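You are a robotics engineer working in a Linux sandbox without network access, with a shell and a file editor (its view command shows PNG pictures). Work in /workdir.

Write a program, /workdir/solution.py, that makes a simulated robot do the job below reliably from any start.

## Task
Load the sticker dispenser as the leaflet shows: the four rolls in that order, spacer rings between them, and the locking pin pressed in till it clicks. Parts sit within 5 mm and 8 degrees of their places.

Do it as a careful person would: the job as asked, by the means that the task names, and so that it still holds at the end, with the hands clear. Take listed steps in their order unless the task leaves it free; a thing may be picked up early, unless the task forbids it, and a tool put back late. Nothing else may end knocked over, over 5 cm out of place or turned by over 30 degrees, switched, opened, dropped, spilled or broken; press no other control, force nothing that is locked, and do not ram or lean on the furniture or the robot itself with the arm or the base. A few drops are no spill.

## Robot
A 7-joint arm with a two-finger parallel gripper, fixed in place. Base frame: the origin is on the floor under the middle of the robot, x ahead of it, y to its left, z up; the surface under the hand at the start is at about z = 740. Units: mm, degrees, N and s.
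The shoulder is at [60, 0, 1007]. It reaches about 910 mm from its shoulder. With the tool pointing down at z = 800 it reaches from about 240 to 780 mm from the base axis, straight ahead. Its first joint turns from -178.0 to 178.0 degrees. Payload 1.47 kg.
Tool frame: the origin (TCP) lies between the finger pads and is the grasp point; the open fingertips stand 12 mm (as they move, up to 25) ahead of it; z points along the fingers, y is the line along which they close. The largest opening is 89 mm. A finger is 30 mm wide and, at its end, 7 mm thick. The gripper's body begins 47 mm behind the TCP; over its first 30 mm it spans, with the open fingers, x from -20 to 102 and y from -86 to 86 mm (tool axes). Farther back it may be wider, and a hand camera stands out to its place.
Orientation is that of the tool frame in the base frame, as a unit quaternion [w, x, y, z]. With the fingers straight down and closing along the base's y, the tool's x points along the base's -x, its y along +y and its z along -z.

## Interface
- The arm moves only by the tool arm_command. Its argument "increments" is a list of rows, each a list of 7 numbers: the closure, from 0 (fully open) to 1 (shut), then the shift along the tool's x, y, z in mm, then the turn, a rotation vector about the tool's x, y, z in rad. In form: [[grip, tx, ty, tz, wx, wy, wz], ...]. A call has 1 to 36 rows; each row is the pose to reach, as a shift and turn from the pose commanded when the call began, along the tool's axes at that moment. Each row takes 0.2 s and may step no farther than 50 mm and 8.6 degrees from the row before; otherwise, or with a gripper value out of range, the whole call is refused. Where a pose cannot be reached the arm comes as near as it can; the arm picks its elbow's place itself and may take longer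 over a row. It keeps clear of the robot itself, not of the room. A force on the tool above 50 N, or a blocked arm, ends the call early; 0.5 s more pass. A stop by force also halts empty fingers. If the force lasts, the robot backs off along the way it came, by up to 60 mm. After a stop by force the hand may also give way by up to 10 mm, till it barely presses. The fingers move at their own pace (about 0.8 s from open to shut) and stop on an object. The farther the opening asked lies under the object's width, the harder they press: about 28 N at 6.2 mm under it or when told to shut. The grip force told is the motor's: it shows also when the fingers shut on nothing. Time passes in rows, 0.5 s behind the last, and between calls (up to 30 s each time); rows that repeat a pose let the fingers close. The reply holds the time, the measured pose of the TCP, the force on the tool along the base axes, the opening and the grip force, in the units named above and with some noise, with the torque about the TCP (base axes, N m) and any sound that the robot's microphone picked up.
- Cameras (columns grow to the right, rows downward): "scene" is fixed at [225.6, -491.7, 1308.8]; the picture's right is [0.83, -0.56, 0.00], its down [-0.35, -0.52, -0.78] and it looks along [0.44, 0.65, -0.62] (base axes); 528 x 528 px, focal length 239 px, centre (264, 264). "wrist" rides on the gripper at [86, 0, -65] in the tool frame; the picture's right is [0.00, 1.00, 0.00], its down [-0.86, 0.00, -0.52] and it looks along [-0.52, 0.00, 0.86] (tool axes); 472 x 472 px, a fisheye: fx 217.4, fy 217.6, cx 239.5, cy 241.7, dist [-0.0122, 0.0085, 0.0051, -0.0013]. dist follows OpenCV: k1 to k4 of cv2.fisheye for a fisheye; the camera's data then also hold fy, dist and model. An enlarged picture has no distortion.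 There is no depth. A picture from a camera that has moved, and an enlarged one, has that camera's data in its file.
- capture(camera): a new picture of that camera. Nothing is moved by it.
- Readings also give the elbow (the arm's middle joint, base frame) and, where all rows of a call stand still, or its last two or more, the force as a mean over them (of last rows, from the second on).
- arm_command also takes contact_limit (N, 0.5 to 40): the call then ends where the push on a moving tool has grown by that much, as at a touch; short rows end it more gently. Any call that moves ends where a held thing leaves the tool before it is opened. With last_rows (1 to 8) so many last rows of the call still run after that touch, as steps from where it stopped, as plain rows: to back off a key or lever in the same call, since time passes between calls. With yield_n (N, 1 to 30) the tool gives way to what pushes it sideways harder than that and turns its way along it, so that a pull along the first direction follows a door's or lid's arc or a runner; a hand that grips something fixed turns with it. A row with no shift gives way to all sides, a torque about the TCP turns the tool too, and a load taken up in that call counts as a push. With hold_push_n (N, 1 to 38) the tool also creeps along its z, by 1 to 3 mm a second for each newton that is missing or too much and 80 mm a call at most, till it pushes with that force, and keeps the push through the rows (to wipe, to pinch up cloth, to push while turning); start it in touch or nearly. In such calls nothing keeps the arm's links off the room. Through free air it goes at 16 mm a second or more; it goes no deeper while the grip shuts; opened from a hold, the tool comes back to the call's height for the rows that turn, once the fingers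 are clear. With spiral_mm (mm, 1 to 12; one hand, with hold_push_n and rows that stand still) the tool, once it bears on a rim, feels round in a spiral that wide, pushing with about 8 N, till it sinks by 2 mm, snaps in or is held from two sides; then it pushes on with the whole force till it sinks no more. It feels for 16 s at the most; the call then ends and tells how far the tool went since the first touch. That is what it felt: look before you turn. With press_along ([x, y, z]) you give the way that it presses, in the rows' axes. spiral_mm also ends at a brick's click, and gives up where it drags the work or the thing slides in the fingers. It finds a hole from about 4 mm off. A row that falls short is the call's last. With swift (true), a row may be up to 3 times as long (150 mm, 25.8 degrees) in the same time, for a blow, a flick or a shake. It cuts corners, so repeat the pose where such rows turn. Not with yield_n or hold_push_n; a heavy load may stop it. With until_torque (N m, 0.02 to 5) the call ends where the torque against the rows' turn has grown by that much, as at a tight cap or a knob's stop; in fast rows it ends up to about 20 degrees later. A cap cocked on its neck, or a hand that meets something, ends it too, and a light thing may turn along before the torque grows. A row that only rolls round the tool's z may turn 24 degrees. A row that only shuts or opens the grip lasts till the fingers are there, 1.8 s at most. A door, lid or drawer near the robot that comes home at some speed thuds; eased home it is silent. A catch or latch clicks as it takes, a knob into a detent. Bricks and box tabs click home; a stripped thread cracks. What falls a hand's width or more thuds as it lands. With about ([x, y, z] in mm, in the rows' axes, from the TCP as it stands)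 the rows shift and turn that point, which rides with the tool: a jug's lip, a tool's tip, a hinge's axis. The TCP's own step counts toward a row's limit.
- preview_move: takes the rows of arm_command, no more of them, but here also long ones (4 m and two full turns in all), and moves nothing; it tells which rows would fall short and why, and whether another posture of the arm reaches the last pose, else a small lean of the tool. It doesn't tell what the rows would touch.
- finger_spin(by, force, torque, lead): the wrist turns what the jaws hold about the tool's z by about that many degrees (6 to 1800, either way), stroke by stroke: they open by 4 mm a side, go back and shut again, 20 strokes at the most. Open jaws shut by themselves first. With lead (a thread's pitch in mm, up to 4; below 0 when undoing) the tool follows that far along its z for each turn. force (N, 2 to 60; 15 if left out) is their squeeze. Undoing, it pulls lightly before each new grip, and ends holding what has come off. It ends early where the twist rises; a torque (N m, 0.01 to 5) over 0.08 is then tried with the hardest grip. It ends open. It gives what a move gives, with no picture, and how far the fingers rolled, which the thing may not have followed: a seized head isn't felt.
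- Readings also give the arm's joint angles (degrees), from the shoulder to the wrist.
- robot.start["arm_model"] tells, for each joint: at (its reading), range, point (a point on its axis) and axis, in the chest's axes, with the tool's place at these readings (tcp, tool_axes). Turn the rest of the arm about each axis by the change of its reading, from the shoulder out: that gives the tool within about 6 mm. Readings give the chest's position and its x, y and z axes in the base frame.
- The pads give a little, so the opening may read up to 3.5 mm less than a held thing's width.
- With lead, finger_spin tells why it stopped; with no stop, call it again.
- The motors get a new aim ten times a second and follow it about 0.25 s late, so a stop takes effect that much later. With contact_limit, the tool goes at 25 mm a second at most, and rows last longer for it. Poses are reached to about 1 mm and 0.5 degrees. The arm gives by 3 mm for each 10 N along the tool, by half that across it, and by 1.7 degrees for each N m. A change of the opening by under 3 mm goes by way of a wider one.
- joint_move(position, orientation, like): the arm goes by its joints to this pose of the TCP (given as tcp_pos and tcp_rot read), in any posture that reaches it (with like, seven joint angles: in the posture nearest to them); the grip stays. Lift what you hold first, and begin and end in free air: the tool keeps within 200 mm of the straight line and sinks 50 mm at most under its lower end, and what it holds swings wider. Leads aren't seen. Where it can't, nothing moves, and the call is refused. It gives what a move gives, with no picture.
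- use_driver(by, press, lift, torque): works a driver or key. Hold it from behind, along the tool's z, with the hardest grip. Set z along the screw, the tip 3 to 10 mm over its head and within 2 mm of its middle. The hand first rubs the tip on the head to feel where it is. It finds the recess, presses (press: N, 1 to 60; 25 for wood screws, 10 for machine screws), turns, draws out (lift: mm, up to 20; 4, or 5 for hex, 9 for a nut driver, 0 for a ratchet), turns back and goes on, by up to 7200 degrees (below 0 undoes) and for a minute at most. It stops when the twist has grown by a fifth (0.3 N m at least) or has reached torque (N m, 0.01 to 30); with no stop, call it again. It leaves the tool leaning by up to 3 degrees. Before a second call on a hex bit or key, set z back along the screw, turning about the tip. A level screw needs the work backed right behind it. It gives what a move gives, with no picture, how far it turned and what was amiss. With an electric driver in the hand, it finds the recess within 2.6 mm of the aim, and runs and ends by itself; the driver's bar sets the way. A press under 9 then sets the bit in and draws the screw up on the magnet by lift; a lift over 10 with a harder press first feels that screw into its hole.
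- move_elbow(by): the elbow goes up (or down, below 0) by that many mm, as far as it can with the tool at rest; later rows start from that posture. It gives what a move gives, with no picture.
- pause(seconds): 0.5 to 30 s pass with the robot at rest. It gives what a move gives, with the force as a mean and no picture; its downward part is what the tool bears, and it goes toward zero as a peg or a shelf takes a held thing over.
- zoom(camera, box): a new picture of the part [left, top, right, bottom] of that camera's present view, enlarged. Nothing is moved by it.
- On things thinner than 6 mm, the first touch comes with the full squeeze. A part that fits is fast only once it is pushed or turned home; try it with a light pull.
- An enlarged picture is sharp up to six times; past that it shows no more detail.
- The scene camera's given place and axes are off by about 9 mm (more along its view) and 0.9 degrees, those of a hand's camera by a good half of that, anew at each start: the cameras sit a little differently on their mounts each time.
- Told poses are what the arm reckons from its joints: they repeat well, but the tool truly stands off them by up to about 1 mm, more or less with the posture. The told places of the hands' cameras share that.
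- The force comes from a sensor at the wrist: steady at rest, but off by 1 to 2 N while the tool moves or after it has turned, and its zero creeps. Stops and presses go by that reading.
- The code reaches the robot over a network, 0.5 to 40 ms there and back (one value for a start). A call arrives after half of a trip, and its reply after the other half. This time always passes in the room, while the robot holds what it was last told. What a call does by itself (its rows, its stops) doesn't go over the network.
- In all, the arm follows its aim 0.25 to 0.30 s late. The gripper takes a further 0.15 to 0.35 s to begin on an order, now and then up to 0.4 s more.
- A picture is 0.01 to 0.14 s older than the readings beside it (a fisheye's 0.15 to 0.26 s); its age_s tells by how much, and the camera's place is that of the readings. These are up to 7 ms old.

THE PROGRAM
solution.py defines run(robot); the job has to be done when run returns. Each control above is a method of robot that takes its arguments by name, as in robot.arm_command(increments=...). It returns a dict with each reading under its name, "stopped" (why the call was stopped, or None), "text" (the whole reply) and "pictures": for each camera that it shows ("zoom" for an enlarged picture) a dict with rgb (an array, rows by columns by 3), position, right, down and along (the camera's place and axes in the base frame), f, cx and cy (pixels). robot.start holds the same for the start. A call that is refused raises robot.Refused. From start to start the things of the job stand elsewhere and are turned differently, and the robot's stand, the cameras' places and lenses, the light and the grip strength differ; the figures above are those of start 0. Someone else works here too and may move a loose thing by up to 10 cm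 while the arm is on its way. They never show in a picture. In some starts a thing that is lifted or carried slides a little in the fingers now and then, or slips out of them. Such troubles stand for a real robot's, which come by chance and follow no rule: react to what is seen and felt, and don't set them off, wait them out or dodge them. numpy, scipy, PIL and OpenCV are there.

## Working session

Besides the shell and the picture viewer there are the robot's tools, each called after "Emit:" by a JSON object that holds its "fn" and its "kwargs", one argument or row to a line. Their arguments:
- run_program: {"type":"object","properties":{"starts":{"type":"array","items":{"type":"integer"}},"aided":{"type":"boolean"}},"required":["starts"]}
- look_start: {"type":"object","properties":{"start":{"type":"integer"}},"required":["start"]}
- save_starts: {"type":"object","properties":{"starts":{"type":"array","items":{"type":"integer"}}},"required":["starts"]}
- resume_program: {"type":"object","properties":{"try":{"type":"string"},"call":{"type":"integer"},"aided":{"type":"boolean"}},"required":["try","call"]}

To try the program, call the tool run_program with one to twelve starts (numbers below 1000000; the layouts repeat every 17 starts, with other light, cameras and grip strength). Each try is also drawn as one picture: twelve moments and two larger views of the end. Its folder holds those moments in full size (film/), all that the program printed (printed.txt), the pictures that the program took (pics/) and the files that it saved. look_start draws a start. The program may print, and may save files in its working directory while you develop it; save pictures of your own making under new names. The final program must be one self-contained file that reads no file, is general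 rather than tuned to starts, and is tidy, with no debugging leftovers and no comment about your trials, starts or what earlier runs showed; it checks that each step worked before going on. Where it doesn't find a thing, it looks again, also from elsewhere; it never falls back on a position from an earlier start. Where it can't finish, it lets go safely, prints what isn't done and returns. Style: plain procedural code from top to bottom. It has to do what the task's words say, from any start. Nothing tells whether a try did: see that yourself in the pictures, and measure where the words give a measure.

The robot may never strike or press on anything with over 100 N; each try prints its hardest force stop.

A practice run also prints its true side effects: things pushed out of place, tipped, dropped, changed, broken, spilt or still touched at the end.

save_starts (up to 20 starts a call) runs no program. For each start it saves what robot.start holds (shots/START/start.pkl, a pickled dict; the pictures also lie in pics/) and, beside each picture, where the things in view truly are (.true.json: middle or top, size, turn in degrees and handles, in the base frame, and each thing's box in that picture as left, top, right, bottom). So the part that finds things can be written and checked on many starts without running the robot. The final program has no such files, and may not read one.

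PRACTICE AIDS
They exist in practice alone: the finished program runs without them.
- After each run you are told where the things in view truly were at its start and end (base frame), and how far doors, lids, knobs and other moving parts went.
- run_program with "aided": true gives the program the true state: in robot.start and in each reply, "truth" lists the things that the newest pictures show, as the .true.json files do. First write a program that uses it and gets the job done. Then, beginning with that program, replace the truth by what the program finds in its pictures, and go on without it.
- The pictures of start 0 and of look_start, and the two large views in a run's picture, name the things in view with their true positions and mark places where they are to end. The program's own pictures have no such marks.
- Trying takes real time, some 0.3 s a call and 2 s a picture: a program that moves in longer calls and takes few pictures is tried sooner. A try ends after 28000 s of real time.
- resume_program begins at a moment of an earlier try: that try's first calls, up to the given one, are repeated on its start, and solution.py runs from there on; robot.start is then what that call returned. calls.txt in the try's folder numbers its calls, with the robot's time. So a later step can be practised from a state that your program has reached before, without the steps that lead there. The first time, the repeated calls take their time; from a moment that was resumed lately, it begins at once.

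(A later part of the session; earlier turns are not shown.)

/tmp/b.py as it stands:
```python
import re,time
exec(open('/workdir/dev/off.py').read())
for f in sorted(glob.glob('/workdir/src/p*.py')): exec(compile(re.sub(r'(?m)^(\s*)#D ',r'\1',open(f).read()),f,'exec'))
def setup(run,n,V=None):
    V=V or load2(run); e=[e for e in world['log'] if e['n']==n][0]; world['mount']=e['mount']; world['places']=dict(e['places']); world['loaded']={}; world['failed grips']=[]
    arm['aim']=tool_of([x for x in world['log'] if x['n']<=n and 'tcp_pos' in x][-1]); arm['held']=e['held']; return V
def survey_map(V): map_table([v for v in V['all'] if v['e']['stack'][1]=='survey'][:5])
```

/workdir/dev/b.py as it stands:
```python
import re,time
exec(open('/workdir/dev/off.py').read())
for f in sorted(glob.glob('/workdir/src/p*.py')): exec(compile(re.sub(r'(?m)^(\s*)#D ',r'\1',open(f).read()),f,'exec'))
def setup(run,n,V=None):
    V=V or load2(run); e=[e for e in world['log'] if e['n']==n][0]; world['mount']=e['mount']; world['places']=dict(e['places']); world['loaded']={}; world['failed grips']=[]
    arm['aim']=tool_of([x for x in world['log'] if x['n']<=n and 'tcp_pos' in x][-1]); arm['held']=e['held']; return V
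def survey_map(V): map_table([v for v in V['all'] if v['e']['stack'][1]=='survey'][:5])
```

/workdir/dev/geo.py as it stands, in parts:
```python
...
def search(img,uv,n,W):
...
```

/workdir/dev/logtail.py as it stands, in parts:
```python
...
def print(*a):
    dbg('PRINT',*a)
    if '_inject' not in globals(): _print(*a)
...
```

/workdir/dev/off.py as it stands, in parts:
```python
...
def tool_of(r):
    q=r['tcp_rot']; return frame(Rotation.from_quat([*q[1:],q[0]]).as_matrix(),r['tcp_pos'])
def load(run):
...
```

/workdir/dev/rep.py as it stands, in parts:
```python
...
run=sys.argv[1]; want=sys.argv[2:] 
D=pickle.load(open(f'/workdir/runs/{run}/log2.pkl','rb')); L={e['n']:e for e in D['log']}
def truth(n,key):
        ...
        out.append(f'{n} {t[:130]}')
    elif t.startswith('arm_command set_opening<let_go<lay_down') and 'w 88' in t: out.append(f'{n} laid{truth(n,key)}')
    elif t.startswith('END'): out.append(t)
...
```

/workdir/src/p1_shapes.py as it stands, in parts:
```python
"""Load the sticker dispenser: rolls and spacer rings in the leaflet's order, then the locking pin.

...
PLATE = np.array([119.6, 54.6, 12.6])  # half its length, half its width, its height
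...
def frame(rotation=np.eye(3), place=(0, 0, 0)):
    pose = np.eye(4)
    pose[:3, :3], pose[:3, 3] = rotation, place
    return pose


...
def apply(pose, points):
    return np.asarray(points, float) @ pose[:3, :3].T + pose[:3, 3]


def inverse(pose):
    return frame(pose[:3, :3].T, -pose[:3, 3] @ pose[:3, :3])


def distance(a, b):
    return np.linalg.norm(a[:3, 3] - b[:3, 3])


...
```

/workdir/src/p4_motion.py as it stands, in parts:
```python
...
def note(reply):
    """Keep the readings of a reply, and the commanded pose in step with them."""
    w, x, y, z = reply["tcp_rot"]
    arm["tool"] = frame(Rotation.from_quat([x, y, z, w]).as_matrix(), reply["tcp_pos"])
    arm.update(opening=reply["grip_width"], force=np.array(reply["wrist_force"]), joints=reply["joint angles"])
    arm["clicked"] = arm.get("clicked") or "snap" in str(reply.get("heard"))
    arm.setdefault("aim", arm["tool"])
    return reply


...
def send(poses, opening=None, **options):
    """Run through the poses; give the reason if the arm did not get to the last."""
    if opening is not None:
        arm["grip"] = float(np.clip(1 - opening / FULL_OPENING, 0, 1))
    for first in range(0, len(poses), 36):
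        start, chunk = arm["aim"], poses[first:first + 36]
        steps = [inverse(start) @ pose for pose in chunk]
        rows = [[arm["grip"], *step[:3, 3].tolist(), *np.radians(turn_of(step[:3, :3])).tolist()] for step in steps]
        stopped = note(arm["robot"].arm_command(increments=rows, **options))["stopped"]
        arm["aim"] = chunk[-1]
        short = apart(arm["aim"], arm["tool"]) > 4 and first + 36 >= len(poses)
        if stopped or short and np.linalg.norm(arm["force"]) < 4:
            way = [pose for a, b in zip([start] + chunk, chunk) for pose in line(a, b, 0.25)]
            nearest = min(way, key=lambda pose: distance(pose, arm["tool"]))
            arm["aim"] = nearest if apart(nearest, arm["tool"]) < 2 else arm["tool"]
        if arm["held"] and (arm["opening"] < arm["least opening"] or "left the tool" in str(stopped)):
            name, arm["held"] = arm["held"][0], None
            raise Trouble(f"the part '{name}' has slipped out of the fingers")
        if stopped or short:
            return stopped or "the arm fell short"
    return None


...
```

```bash
cd /workdir && cat > dev/drops.py <<'EOF'
exec(open('/tmp/b.py').read())
R=[]
for run in sorted(sum((glob.glob('/workdir/runs/%s*'%r) for r in sys.argv[1:]),[])):
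    D=pickle.load(open(run+'/log2.pkl','rb')); L=[e for e in D['log'] if 'tcp_pos' in e]
    for i,e in enumerate(L):
        if e['held'] and e['held'][0]!='pin' and e['grip_width']<5 and 'travel' in e['stack'][:4]:
            rows=np.array(e['kw']['increments']); start=tool_of(L[i-1]); ks=np.flatnonzero(rows[:,0]<1)
            real=not len(ks); m=re.search(r'row (\d+)',e['stopped'] or '')
            k=min(len(rows)-1,max(0,int(m[1])-6 if m else 0) if real else ks[0])
            P=[start@frame(Rotation.from_rotvec(r[4:]).as_matrix(),r[1:4])@e['held'][1] for r in rows]; p=P[k]; v=distance(p,P[max(k-1,0)])*5
            tilt=abs(np.degrees(np.arcsin(p[2,0]))); key=e['held'][0].split()[0]
            def where(x): return [(*t['centre'],t.get('tilt')) for t in x.get('truth') or [] if key in t['name'] and 'cradle' not in t['name']]
            before=where(L[i-1]); new=[]
            for x in L[i+1:i+9]:
                n=[w for w in where(x) if all(np.linalg.norm(np.subtract(w[:3],b[:3]))>8 for b in before) and not (key=='ring' and w[2] in(777,814))]
                new=n or new
            new.sort(key=lambda w:np.hypot(w[0]-p[0,3],w[1]-p[1,3]))
            under=[]
            for nm,q in e['places'].items():
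                if nm in('cradle','tray','leaflet'): continue
                loc=apply(inverse(q),p[:3,3])
                if nm=='dispenser' and (abs(loc[:2])<PLATE[:2]+20).all(): under.append('disp')
                elif nm!='dispenser' and np.hypot(*(q-p)[:2,3])<75 and q[2,3]<790: under.append('part')
            w=new[0] if new else None
            R.append(('ring' if key=='ring' else 'roll',round(tilt),run[-11:].replace('_start','/'),'real' if real else '',int(p[2,3]-740),int(v),set(under) or '',int(np.hypot(w[0]-p[0,3],w[1]-p[1,3])) if w else '?',w and w[3]))
for r in sorted(R,key=lambda r:r[:2]): print(*r)
EOF
python3 dev/drops.py 018 019 020 021
```

```text
ring 0 018/59  176 145 {'disp'} 265 90
ring 0 018/59 real 163 142  97 0
ring 0 018/61  170 71  50 180
ring 0 018/61  172 65  21 180
ring 0 019/43 real 160 29  566 180
ring 0 020/43  162 39  48 0
ring 1 018/58  166 145  8 90
ring 2 020/37  161 139  118 180
ring 2 020/65  170 149  47 0
ring 4 020/65  176 149 {'disp'} 132 90
ring 6 020/61  107 0 {'part'} 106 180
ring 6 020/61  107 0  103 180
ring 7 019/46 real 167 118  63 167
ring 13 020/64  121 72 {'part'} ? None
ring 14 020/43  133 105 {'part'} 2755 0
ring 14 020/57  180 6 {'disp'} 20 90
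ring 14 020/65  175 6 {'disp'} 728 90
ring 15 021/59  176 6 {'disp'} 6 110
ring 20 020/59  128 60 {'part'} 36 180
ring 21 020/37  180 109 {'disp'} 92 0
ring 21 020/37  162 118 {'part'} 2817 90
ring 21 020/59  128 60 {'part'} 38 159
ring 22 021/59  148 95  2101 180
ring 22 021/67  136 73 {'part'} 270 0
ring 28 020/66  175 6 {'disp'} 15 180
ring 34 020/64  171 149  134 0
ring 35 020/43  228 42  114 180
ring 35 020/57  174 145 {'disp'} 109 180
ring 35 020/57  179 143 {'disp'} 122 0
ring 35 020/59  161 145  199 0
ring 35 020/61  166 70  150 180
ring 35 020/64  177 149  133 18
ring 35 020/66  159 145  191 0
ring 35 020/66  171 148 {'disp'} 62 161
ring 38 021/43  166 15 {'disp'} 68 0
ring 38 021/43  156 30  72 163
ring 38 021/61  175 65  143 180
ring 38 021/61  183 75 {'disp'} 141 18
ring 38 021/65  171 63 {'disp'} 84 90
ring 38 021/66  166 142  124 0
ring 38 021/66  166 146  114 180
ring 38 021/66  164 143  110 0
ring 75 021/59  99 65 {'disp'} 98 0
roll 0 018/57  175 76 {'disp'} 48 90
roll 0 018/58  173 69  200 180
roll 0 018/61  167 51 {'part'} 77 90
roll 0 018/61 real 176 28 {'disp'} 16 90
roll 0 020/37  166 33  101 99
roll 0 020/43  172 143 {'disp'} 49 90
roll 0 020/59  157 146 {'part'} 144 0
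roll 0 020/59  163 149  170 90
roll 0 020/61  164 44 {'part'} 358 90
roll 0 020/61  165 55 {'part'} 108 180
roll 0 020/64  169 98 {'part'} 53 180
roll 0 020/64  168 56  28 130
roll 0 021/43  174 23 {'disp'} 63 15
roll 0 021/65 real 172 28 {'disp'} 21 180
roll 1 018/61  162 41 {'part'} 477 0
roll 1 018/61 real 166 132  56 90
roll 1 020/43  135 116  990 90
roll 1 020/57  159 63  67 0
roll 1 020/61  162 32  55 161
roll 1 020/66  161 144 {'part'} 217 0
roll 1 020/66  161 99  112 148
roll 1 020/66  158 117  2 90
roll 2 020/37  111 0 {'part'} 8 90
roll 2 020/64  135 115  1 90
roll 3 020/65  175 91 {'disp'} 54 90
roll 4 020/43  159 140  21 90
roll 5 020/37  106 0  0 90
roll 6 020/65  161 42  541 90
roll 7 020/65  166 35  10 90
roll 8 021/43  184 82 {'disp'} 30 90
roll 8 021/59  169 6 {'disp'} 312 180
roll 9 021/43  101 0  73 19
roll 15 021/65  168 116 {'disp'} 300 90
roll 18 020/65  162 103  57 0
roll 19 021/65  114 117  1375 90
roll 20 020/59  169 5 {'disp'} 20 90
roll 23 021/61 real 179 3 {'disp'} 60 16
roll 25 021/67 real 164 7  1007 90
roll 27 020/57  180 8 {'disp'} 62 17
roll 27 020/64  166 126 {'part'} 75 169
roll 28 020/59  151 148  14 170
roll 32 021/65  163 25  35 180
roll 36 021/61  158 17  20 170
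roll 38 021/61  169 56 {'part'} 316 90
roll 38 021/61  160 37 {'part'} 63 90
roll 38 021/66  172 131 {'disp'} 35 180
roll 38 021/67  172 54 {'disp'} 125 180
roll 38 021/67  169 101  32 0
roll 38 021/67  176 69 {'disp'} 33 24
roll 39 020/66  144 56  38 180
roll 39 021/59  151 64 {'part'} 823 90
roll 39 021/59  150 63 {'part'} 27 180
roll 39 021/61  165 44 {'part'} 136 180
roll 39 021/67  162 80 {'part'} 428 90
roll 40 021/65  171 69  40 180
roll 41 021/59 real 170 67 {'disp'} 852 90
roll 45 020/37  205 28  24 180
roll 45 020/57  215 79  32 0
roll 45 020/57  209 87  43 41
roll 46 020/61  205 51  50 0
```

```bash
cd /workdir && s() { awk -v a=$2 -v b=$3 '{n=substr($1,2)+0; if(n>=a&&n<=b)print}' runs/021_start$1/mylog.txt | sed -E 's/<load_disc//; s/arm_command //; s/ +/ /g; s/([0-9]\.[0-9][0-9])[0-9]+/\1/g' | cut -c1-${4:-150}; echo; }; s 43 293 294; s 59 705 706; s 66 345 346; s 61 477 478 200; s 61 612 613 200; s 67 1164 1165 200; s 66 413 416 200; s 61 72 86 120| grep -v "^.[0-9]*. zoom"; s 66 211 222 120 | grep -v "^.[0-9]*. zoom"
```

```text
[293] zoom check_held<thread_disc
[293] held red 0.76 [ 0.32 -0.36 0.52] [-0. -0.09 0.06]
[293] held red 0.85 [ 0.6 -0.36 0.44] [-0. -1.44 0.04]
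[294] zoom thread_disc
[294] dispenser 0.25 [0.05 0. 0. ] -0.02
[294] PRINT Trying again: the part 'red' is not lined up with the rod

[705] zoom check_held<thread_disc
[705] held green 0.75 [-0.2 0.16 0.17] [0.01 0.19 0.19]
[705] held green 0.75 [ 0.23 0.04 -0.47] [ 0. -0.21 0.17]
[706] zoom thread_disc
[706] dispenser 0.32 [0.12 0.14 0. ] 0.01
[706] PRINT Trying again: the part 'green' is not lined up with the rod

[345] zoom check_held<thread_disc
[345] held ring 2 0.87 [-0.11 0.4 1.59] [-0. -0.69 -0.07]
[345] held ring 2 0.84 [0.14 0.46 1.45] [-0.01 -1.27 -0.02]
[346] zoom thread_disc
[346] dispenser 0.31 [-1.72 0.08 0. ] 0.16
[346] PRINT Trying again: the part 'ring 2' is not lined up with the rod

[477] zoom look_at_disc<find_disc
[478] rest<travel<look_from<look_at_disc 13 [599.5, -411.9, 899.1] F [-0.1, 0.1, 0.0] w 88.30 J [-176, -73, 92, 74, 81, 86, -2] 
[478] PRINT Trying again: a move ended early (the arm fell short)

[612] rest<travel<look_from<look_at_disc 36 [442.5, -520.6, 960.4] F [0.9, 1.2, 0.1] w 88.80 J [-175, -45, 110, 94, 28, 49, 26] 
[613] rest<travel<look_from<look_at_disc 28 [417.7, -544.3, 956.0] F [0.3, 1.3, -0.2] w 88.80 J [-175, -66, 92, 90, 56, 62, 15] 
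[613] PRINT Trying again: a move ended early (the arm fell short)

[1164] rest<travel<look_from<look_at_disc 14 [449.8, -439.3, 905.3] F [1.4, 0.3, -1.0] w 88.40 J [-175, -68, 89, 89, 69, 91, -52] 
[1165] rest<travel<look_from<look_at_disc 4 [449.9, -439.0, 905.2] F [1.1, 0.0, -0.4] w 88.40 J [-175, -68, 89, 89, 69, 91, -52] 
[1165] PRINT Trying again: a move ended early (the arm fell short)

[413] set_opening<close_on<pick_up 1 [614.5, -275.8, 780.7] F [0.0, -0.1, 0.1] w 53.70 J [-172, -58, 128, 82, 51, 68, 30] 
[414] <genexpr><feel<<genexpr><pick_up 11 [614.4, -275.6, 835.9] F [0.1, 0.2, -0.6] w 53.70 J [-171, -54, 124, 81, 48, 73, 32] 
[414] carry -38.00 580 35 23
[414] DROP yellow 24
[415] rest<travel<thread_disc 23 [598.7, -269.2, 878.1] F [0.0, -0.1, -0.7] w 53.70 J [-175, -75, 90, 66, 85, 115, 24] 
[415] PRINT Trying again: a move ended early (the arm fell short)
[416] recover<regroup 2 [599.9, -266.9, 884.1] F [0.1, 0.3, -0.9] w 53.70 J [-175, -73, 92, 66, 82, 114, 25] 
[416] carry 38.00 530 0 22

[72] <genexpr><feel<<genexpr><pick_up 11 [261.7, -440.6, 821.1] F [-0.2, -0.1, -0.3] w 53.10 J [-49, 23, -38, 131, 88, 6
[72] carry -38.00 480 0 29
[73] rest<travel<thread_disc 30 [377.7, -445.8, 920.3] F [0.7, -2.3, 0.0] w 53.10 J [-36, 49, -51, 69, 52, 110, 26] 
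[74] move_elbow thread_disc 0 [378.0, -446.0, 920.6] F [0.7, -2.2, 0.1] w 53.10 J [-51, 41, -22, 70, 35, 101, 34] 
[75] dispenser 0.92 [-2.07 1.15 0. ] 0.05
[76] held blue 0.70 [ 0.06 -0.48 0.32] [ 0.01 0.14 -0. ]
[76] held blue 0.91 [-1.3 -0.43 -2.59] [ 0.04 -13.16 -0. ]
[77] rest<move<thread_disc 5 [379.4, -440.8, 868.5] F [0.8, -2.0, 0.0] w 53.10 J [-41, 34, -26, 89, 29, 79, 33] 
[78] <genexpr><feel<thread_disc 10 [380.1, -440.8, 819.2] F [-0.2, 0.2, -0.5] w 53.10 J [-41, 38, -24, 91, 31, 74, 30] 
[79] held blue 0.83 [ 0.13 -0.08 -0.31] [ 0.02 -0.05 0. ]
[79] held blue 0.88 [ 0.52 -0.11 0.79] [0.04 1.84 0.01]
[80] dispenser 0.52 [ 0.03 -0.16 0. ] -0.11
[81] rest<move<thread_disc 3 [380.1, -440.9, 819.1] F [0.0, 0.3, -0.3] w 53.10 J [-41, 38, -24, 91, 31, 73, 30] 
[82] ease_in<thread_disc 36 [382.4, -432.1, 820.4] F [-0.4, -0.4, 0.3] w 53.10 J [-40, 37, -24, 93, 31, 73, 31] stopped 
[83] ease_in<thread_disc 3 [382.4, -432.4, 820.2] F [-1.6, -2.1, 1.6] w 53.10 J [-40, 37, -24, 93, 31, 73, 31] 
[83] ease 132.18 2.78 [-0.74 0.24 1.9 ] True
[84] ease_in<thread_disc 35 [383.9, -427.9, 821.5] F [-1.1, 1.4, 3.7] w 53.10 J [-40, 36, -24, 94, 31, 73, 31] stopped i
[85] ease_in<thread_disc 3 [383.8, -428.1, 821.4] F [-1.2, 1.2, 5.0] w 53.10 J [-40, 36, -24, 94, 31, 73, 31] 
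[85] ease 127.66 -0.48 [-1.35 0.44 5.3 ] True
[86] ease_in<thread_disc 33 [384.6, -424.4, 821.9] F [-0.2, 0.6, 0.8] w 53.10 J [-39, 35, -24, 95, 31, 71, 31] stopped i

[211] rest<travel<thread_disc 21 [705.3, 77.0, 920.3] F [-0.2, -0.1, -0.3] w 24.90 J [-5, 40, 18, 69, -12, 73, -96] 
[212] dispenser 0.94 [-0.07 0.47 0. ] 0.02
[213] held red 0.87 [ 0.02 -1.1 -1.09] [-0.14 0. -0.09]
[213] held red 0.94 [-2.77 -0.97 0.69] [ 0.16 -0. -0.09]
[214] rest<move<thread_disc 4 [704.2, 79.9, 897.3] F [0.1, -0.2, -0.3] w 24.90 J [-5, 41, 18, 72, -13, 69, -95] 
[215] <genexpr><feel<thread_disc 10 [705.3, 79.8, 847.2] F [0.1, 0.2, -0.4] w 24.90 J [-5, 44, 18, 76, -14, 62, -94] 
[216] held red 0.91 [ 0.06 -0.25 0.12] [ 0.13 -0. -0.02]
[216] held red 0.94 [ 0.33 -0.31 -0.09] [ 0.17 -0. 0. ]
[217] dispenser 0.84 [0.01 0.08 0. ] 0.01
[218] rest<move<thread_disc 3 [705.3, 79.8, 847.0] F [0.1, 0.1, -0.5] w 24.90 J [-5, 44, 18, 76, -14, 62, -94] 
[219] ease_in<thread_disc 31 [697.2, 77.2, 848.7] F [0.8, 0.2, 0.6] w 24.90 J [-6, 41, 18, 80, -13, 61, -94] stopped in 
[220] ease_in<thread_disc 3 [697.0, 77.2, 848.8] F [3.3, 0.7, 1.1] w 24.90 J [-6, 41, 18, 80, -13, 60, -94] 
[220] ease 82.58 3.23 [ 0.14 -0.42 1.6 ] True
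[221] ease_in<thread_disc 27 [695.4, 76.8, 850.5] F [0.9, -0.1, 2.4] w 24.90 J [-6, 40, 18, 81, -13, 60, -94] stopped in
[222] ease_in<thread_disc 3 [695.9, 76.9, 850.0] F [4.3, 1.1, 2.4] w 24.90 J [-6, 41, 18, 80, -13, 60, -94] 
[222] ease 81.44 4.30 [ 0.12 -0.36 2.9 ] True
```

```bash
cd /workdir && python3 - <<'EOF'
import pickle,glob,numpy as np
for f in sorted(glob.glob('runs/0[12][0-9]_*/log2.pkl')):
    if int(f[5:8])<17: continue
    L=[e for e in pickle.load(open(f,'rb'))['log'] if 'tcp_pos' in e]; was=False; n=0
    for i,e in enumerate(L):
        J=e['joint angles']; flip=abs(J[2])>60
        if flip and not was and n<2:
            n+=1; print(f[5:16])
            for x in L[max(0,i-2):i+3]: print('   ',x['n'],x['call'][:10],x['stack'][2:4],[int(c) for c in x['tcp_pos']],[int(c) for c in x['joint angles']],[int(c) for c in x['elbow']])
        was=flip
EOF
```

```text
018_start59
    272 arm_comman ['travel', 'look_from'] [713, 362, 899] [2, 63, 49, 50, -24, 64, -51] [336, 51, 1107]
    273 move_elbow ['look_at_disc', 'find_disc'] [713, 362, 900] [18, 55, 10, 51, 13, 62, -65] [312, 93, 1132]
    275 arm_comman ['travel', 'close_on'] [663, 344, 899] [85, 57, -61, 94, -10, 29, 83] [128, 254, 1144]
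    276 move_elbow ['pick_up', 'load_disc'] [663, 345, 900] [61, 40, -26, 90, -54, 42, 107] [190, 186, 1200]
    277 arm_comman ['close_on', 'pick_up'] [663, 345, 900] [61, 40, -26, 90, -54, 42, 107] [189, 186, 1200]
020_start57
    39 arm_comman ['close_on', 'pick_up'] [392, -483, 775] [-36, 38, -22, 99, 17, 44, 48] [225, -145, 1207]
    40 arm_comman ['feel', '<genexpr>'] [392, -483, 829] [-34, 32, -24, 98, 14, 51, 49] [211, -130, 1227]
    41 arm_comman ['travel', 'thread_disc'] [488, -251, 943] [48, -69, -85, 137, -61, 33, -15] [-81, -239, 1116]
    42 pause [] [488, -251, 943] [48, -69, -85, 137, -61, 33, -15] [-81, -239, 1116]
    43 arm_comman ['recover'] [488, -251, 943] [48, -69, -85, 137, -61, 33, -15] [-81, -239, 1116]
020_start61
    81 arm_comman ['recover'] [291, -413, 950] [4, -29, -59, 146, -93, 37, 92] [-57, -54, 1274]
    82 arm_comman [] [291, -413, 950] [4, -29, -59, 146, -93, 37, 92] [-57, -54, 1274]
    83 arm_comman ['travel', 'look_from'] [650, -284, 926] [123, -53, -122, 64, -43, 82, 86] [235, -184, 1160]
    84 move_elbow ['look_at_disc'] [650, -284, 926] [146, -40, -168, 66, -8, 73, 70] [258, -117, 1196]
    86 arm_comman ['travel', 'look_from'] [630, -233, 926] [120, -42, -125, 80, -34, 74, -47] [210, -168, 1201]
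021_start43
    284 arm_comman ['close_on', 'pick_up'] [471, -208, 767] [-29, 18, 2, 130, 1, 31, -91] [186, -69, 1268]
    285 arm_comman ['feel', '<genexpr>'] [471, -209, 821] [-29, 11, 2, 129, 1, 39, -91] [155, -52, 1284]
    286 arm_comman ['travel', 'thread_disc'] [457, -350, 918] [0, 60, -63, 62, 21, 107, 126] [325, -51, 1133]
    287 arm_comman ['travel', 'thread_disc'] [544, -444, 920] [-10, 55, -61, 64, 47, 83, 137] [303, -91, 1151]
    288 move_elbow ['load_disc'] [543, -445, 919] [-26, 43, -26, 66, 18, 74, 148] [261, -125, 1187]
021_start59
    704 arm_comman ['feel', 'thread_disc'] [755, 237, 821] [8, 57, 18, 59, -17, 54, 0] [328, 56, 1124]
    707 arm_comman ['regroup', 'load_disc'] [754, 238, 899] [9, 53, 19, 53, -15, 64, -1] [317, 57, 1142]
    708 arm_comman ['travel', 'lay_down'] [565, -26, 900] [-76, 47, 84, 112, -40, 66, -63] [163, -202, 1200]
    709 move_elbow ['regroup', 'load_disc'] [566, -26, 900] [-20, 12, 14, 114, 9, 55, -99] [168, -26, 1283]
    710 arm_comman ['move', 'lay_down'] [566, -26, 819] [-19, 19, 13, 118, 8, 43, -100] [203, -38, 1265]
021_start61
    165 arm_comman ['close_on', 'pick_up'] [660, -314, 780] [-24, 54, -6, 66, 6, 59, 71] [303, -115, 1135]
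    166 arm_comman ['feel', '<genexpr>'] [660, -315, 835] [-24, 50, -6, 63, 6, 66, 71] [295, -110, 1152]
    167 arm_comman ['travel', 'thread_disc'] [496, -405, 911] [-114, 38, 70, 120, -12, 21, -45] [25, -197, 1226]
    168 arm_comman ['recover', 'regroup'] [496, -405, 911] [-114, 38, 70, 120, -12, 21, -45] [25, -197, 1226]
    169 arm_comman ['recover', 'regroup'] [496, -405, 911] [-114, 38, 70, 120, -12, 21, -45] [25, -197, 1226]
021_start61
    271 move_elbow ['look_at_disc', 'find_disc'] [254, -389, 904] [-25, -2, -37, 129, -1, 52, 71] [72, -42, 1301]
    273 arm_comman ['travel', 'look_from'] [303, -503, 904] [-40, 22, -27, 101, 12, 59, -61] [161, -118, 1260]
    275 arm_comman ['travel', 'close_on'] [295, -481, 900] [-27, 68, -63, 50, 19, 113, 130] [287, -172, 1091]
    276 move_elbow ['pick_up', 'load_disc'] [295, -481, 899] [-40, 57, -27, 51, -7, 111, 144] [253, -192, 1125]
    277 arm_comman ['close_on', 'pick_up'] [295, -482, 900] [-40, 57, -27, 51, -6, 111, 144] [253, -192, 1125]
021_start65
    67 arm_comman ['close_on', 'pick_up'] [154, -667, 774] [-98, 58, 27, 64, -25, 63, -125] [43, -275, 1120]
    68 arm_comman ['feel', '<genexpr>'] [154, -667, 829] [-98, 54, 28, 63, -23, 69, -126] [45, -266, 1140]
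    69 arm_comman ['travel', 'thread_disc'] [345, -445, 919] [24, 9, -73, 139, 57, -1, -29] [139, -18, 1293]
    70 arm_comman ['recover', 'regroup'] [345, -445, 919] [24, 9, -73, 139, 57, -1, -29] [139, -18, 1293]
    71 arm_comman ['recover', 'regroup'] [345, -445, 919] [24, 9, -73, 139, 57, -1, -29] [139, -18, 1293]
021_start66
    344 arm_comman ['feel', 'thread_disc'] [709, 81, 815] [-7, 47, 21, 75, -18, 60, -1] [309, -14, 1168]
    347 arm_comman ['regroup', 'load_disc'] [709, 82, 900] [-7, 42, 22, 69, -15, 70, -2] [295, -9, 1189]
    348 arm_comman ['travel', 'lay_down'] [446, 175, 900] [-70, 26, 99, 131, -30, 57, -65] [149, -97, 1274]
    349 move_elbow ['regroup', 'load_disc'] [446, 175, 900] [-88, 9, 114, 132, -9, 51, -80] [109, -24, 1300]
    350 arm_comman ['move', 'lay_down'] [446, 174, 816] [-92, -13, 117, 136, 20, 38, -103] [111, 88, 1285]
021_start66
    486 arm_comman ['close_on', 'pick_up'] [599, 138, 764] [9, 36, 21, 116, -93, 60, 143] [267, 55, 1213]
    487 arm_comman ['feel', '<genexpr>'] [599, 138, 820] [8, 28, 23, 119, -88, 60, 137] [236, 47, 1242]
    488 arm_comman ['travel', 'lay_down'] [456, 212, 900] [-17, 19, 66, 119, -51, 78, -42] [189, 11, 1275]
    489 move_elbow ['load_disc'] [456, 212, 900] [-12, 16, 60, 119, -48, 75, -44] [176, 21, 1280]
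    490 arm_comman ['move', 'lay_down'] [456, 212, 821] [-6, 27, 53, 122, -58, 71, -34] [224, 24, 1253]
021_start67
    744 arm_comman ['close_on', 'pick_up'] [323, -442, 779] [-44, 25, -14, 118, 7, 37, 59] [172, -129, 1250]
    745 arm_comman ['feel', '<genexpr>'] [324, -442, 835] [-43, 18, -16, 117, 5, 44, 61] [153, -108, 1267]
    746 arm_comman ['travel', 'thread_disc'] [458, -423, 916] [-116, 25, 67, 127, 3, 12, -45] [40, -150, 1263]
    747 arm_comman ['recover', 'regroup'] [458, -423, 916] [-116, 25, 67, 127, 3, 12, -45] [40, -150, 1263]
    748 arm_comman ['recover', 'regroup'] [458, -423, 916] [-116, 25, 67, 127, 3, 12, -45] [40, -150, 1263]
021_start67
    1027 arm_comman ['travel', 'survey'] [275, -461, 1059] [-38, -11, -24, 120, -7, 48, 5] [38, -10, 1304]
    1029 arm_comman ['travel', 'look_from'] [12, -753, 899] [-94, 59, -19, 48, 55, 71, -89] [22, -274, 1115]
    1031 arm_comman ['travel', 'look_from'] [-95, -735, 899] [-66, 72, -66, 52, 30, 63, 59] [129, -280, 1076]
    1032 move_elbow ['look_at_disc', 'find_disc'] [-97, -734, 900] [-79, 58, -28, 53, -11, 59, 76] [84, -273, 1120]
    1034 arm_comman ['travel', 'look_from'] [-42, -704, 909] [-108, 52, 13, 50, 0, 72, -67] [-9, -255, 1144]
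```

```bash
cd /workdir; ls; wc -l src/*.py
```

```text
dev
pics
runs
shots
solution.py
src
start0
  238 src/p1_shapes.py
  239 src/p2_vision.py
  202 src/p3_search.py
  233 src/p4_motion.py
  240 src/p5_job.py
  262 src/p6_handle.py
  277 src/p7_load.py
 1691 total
```

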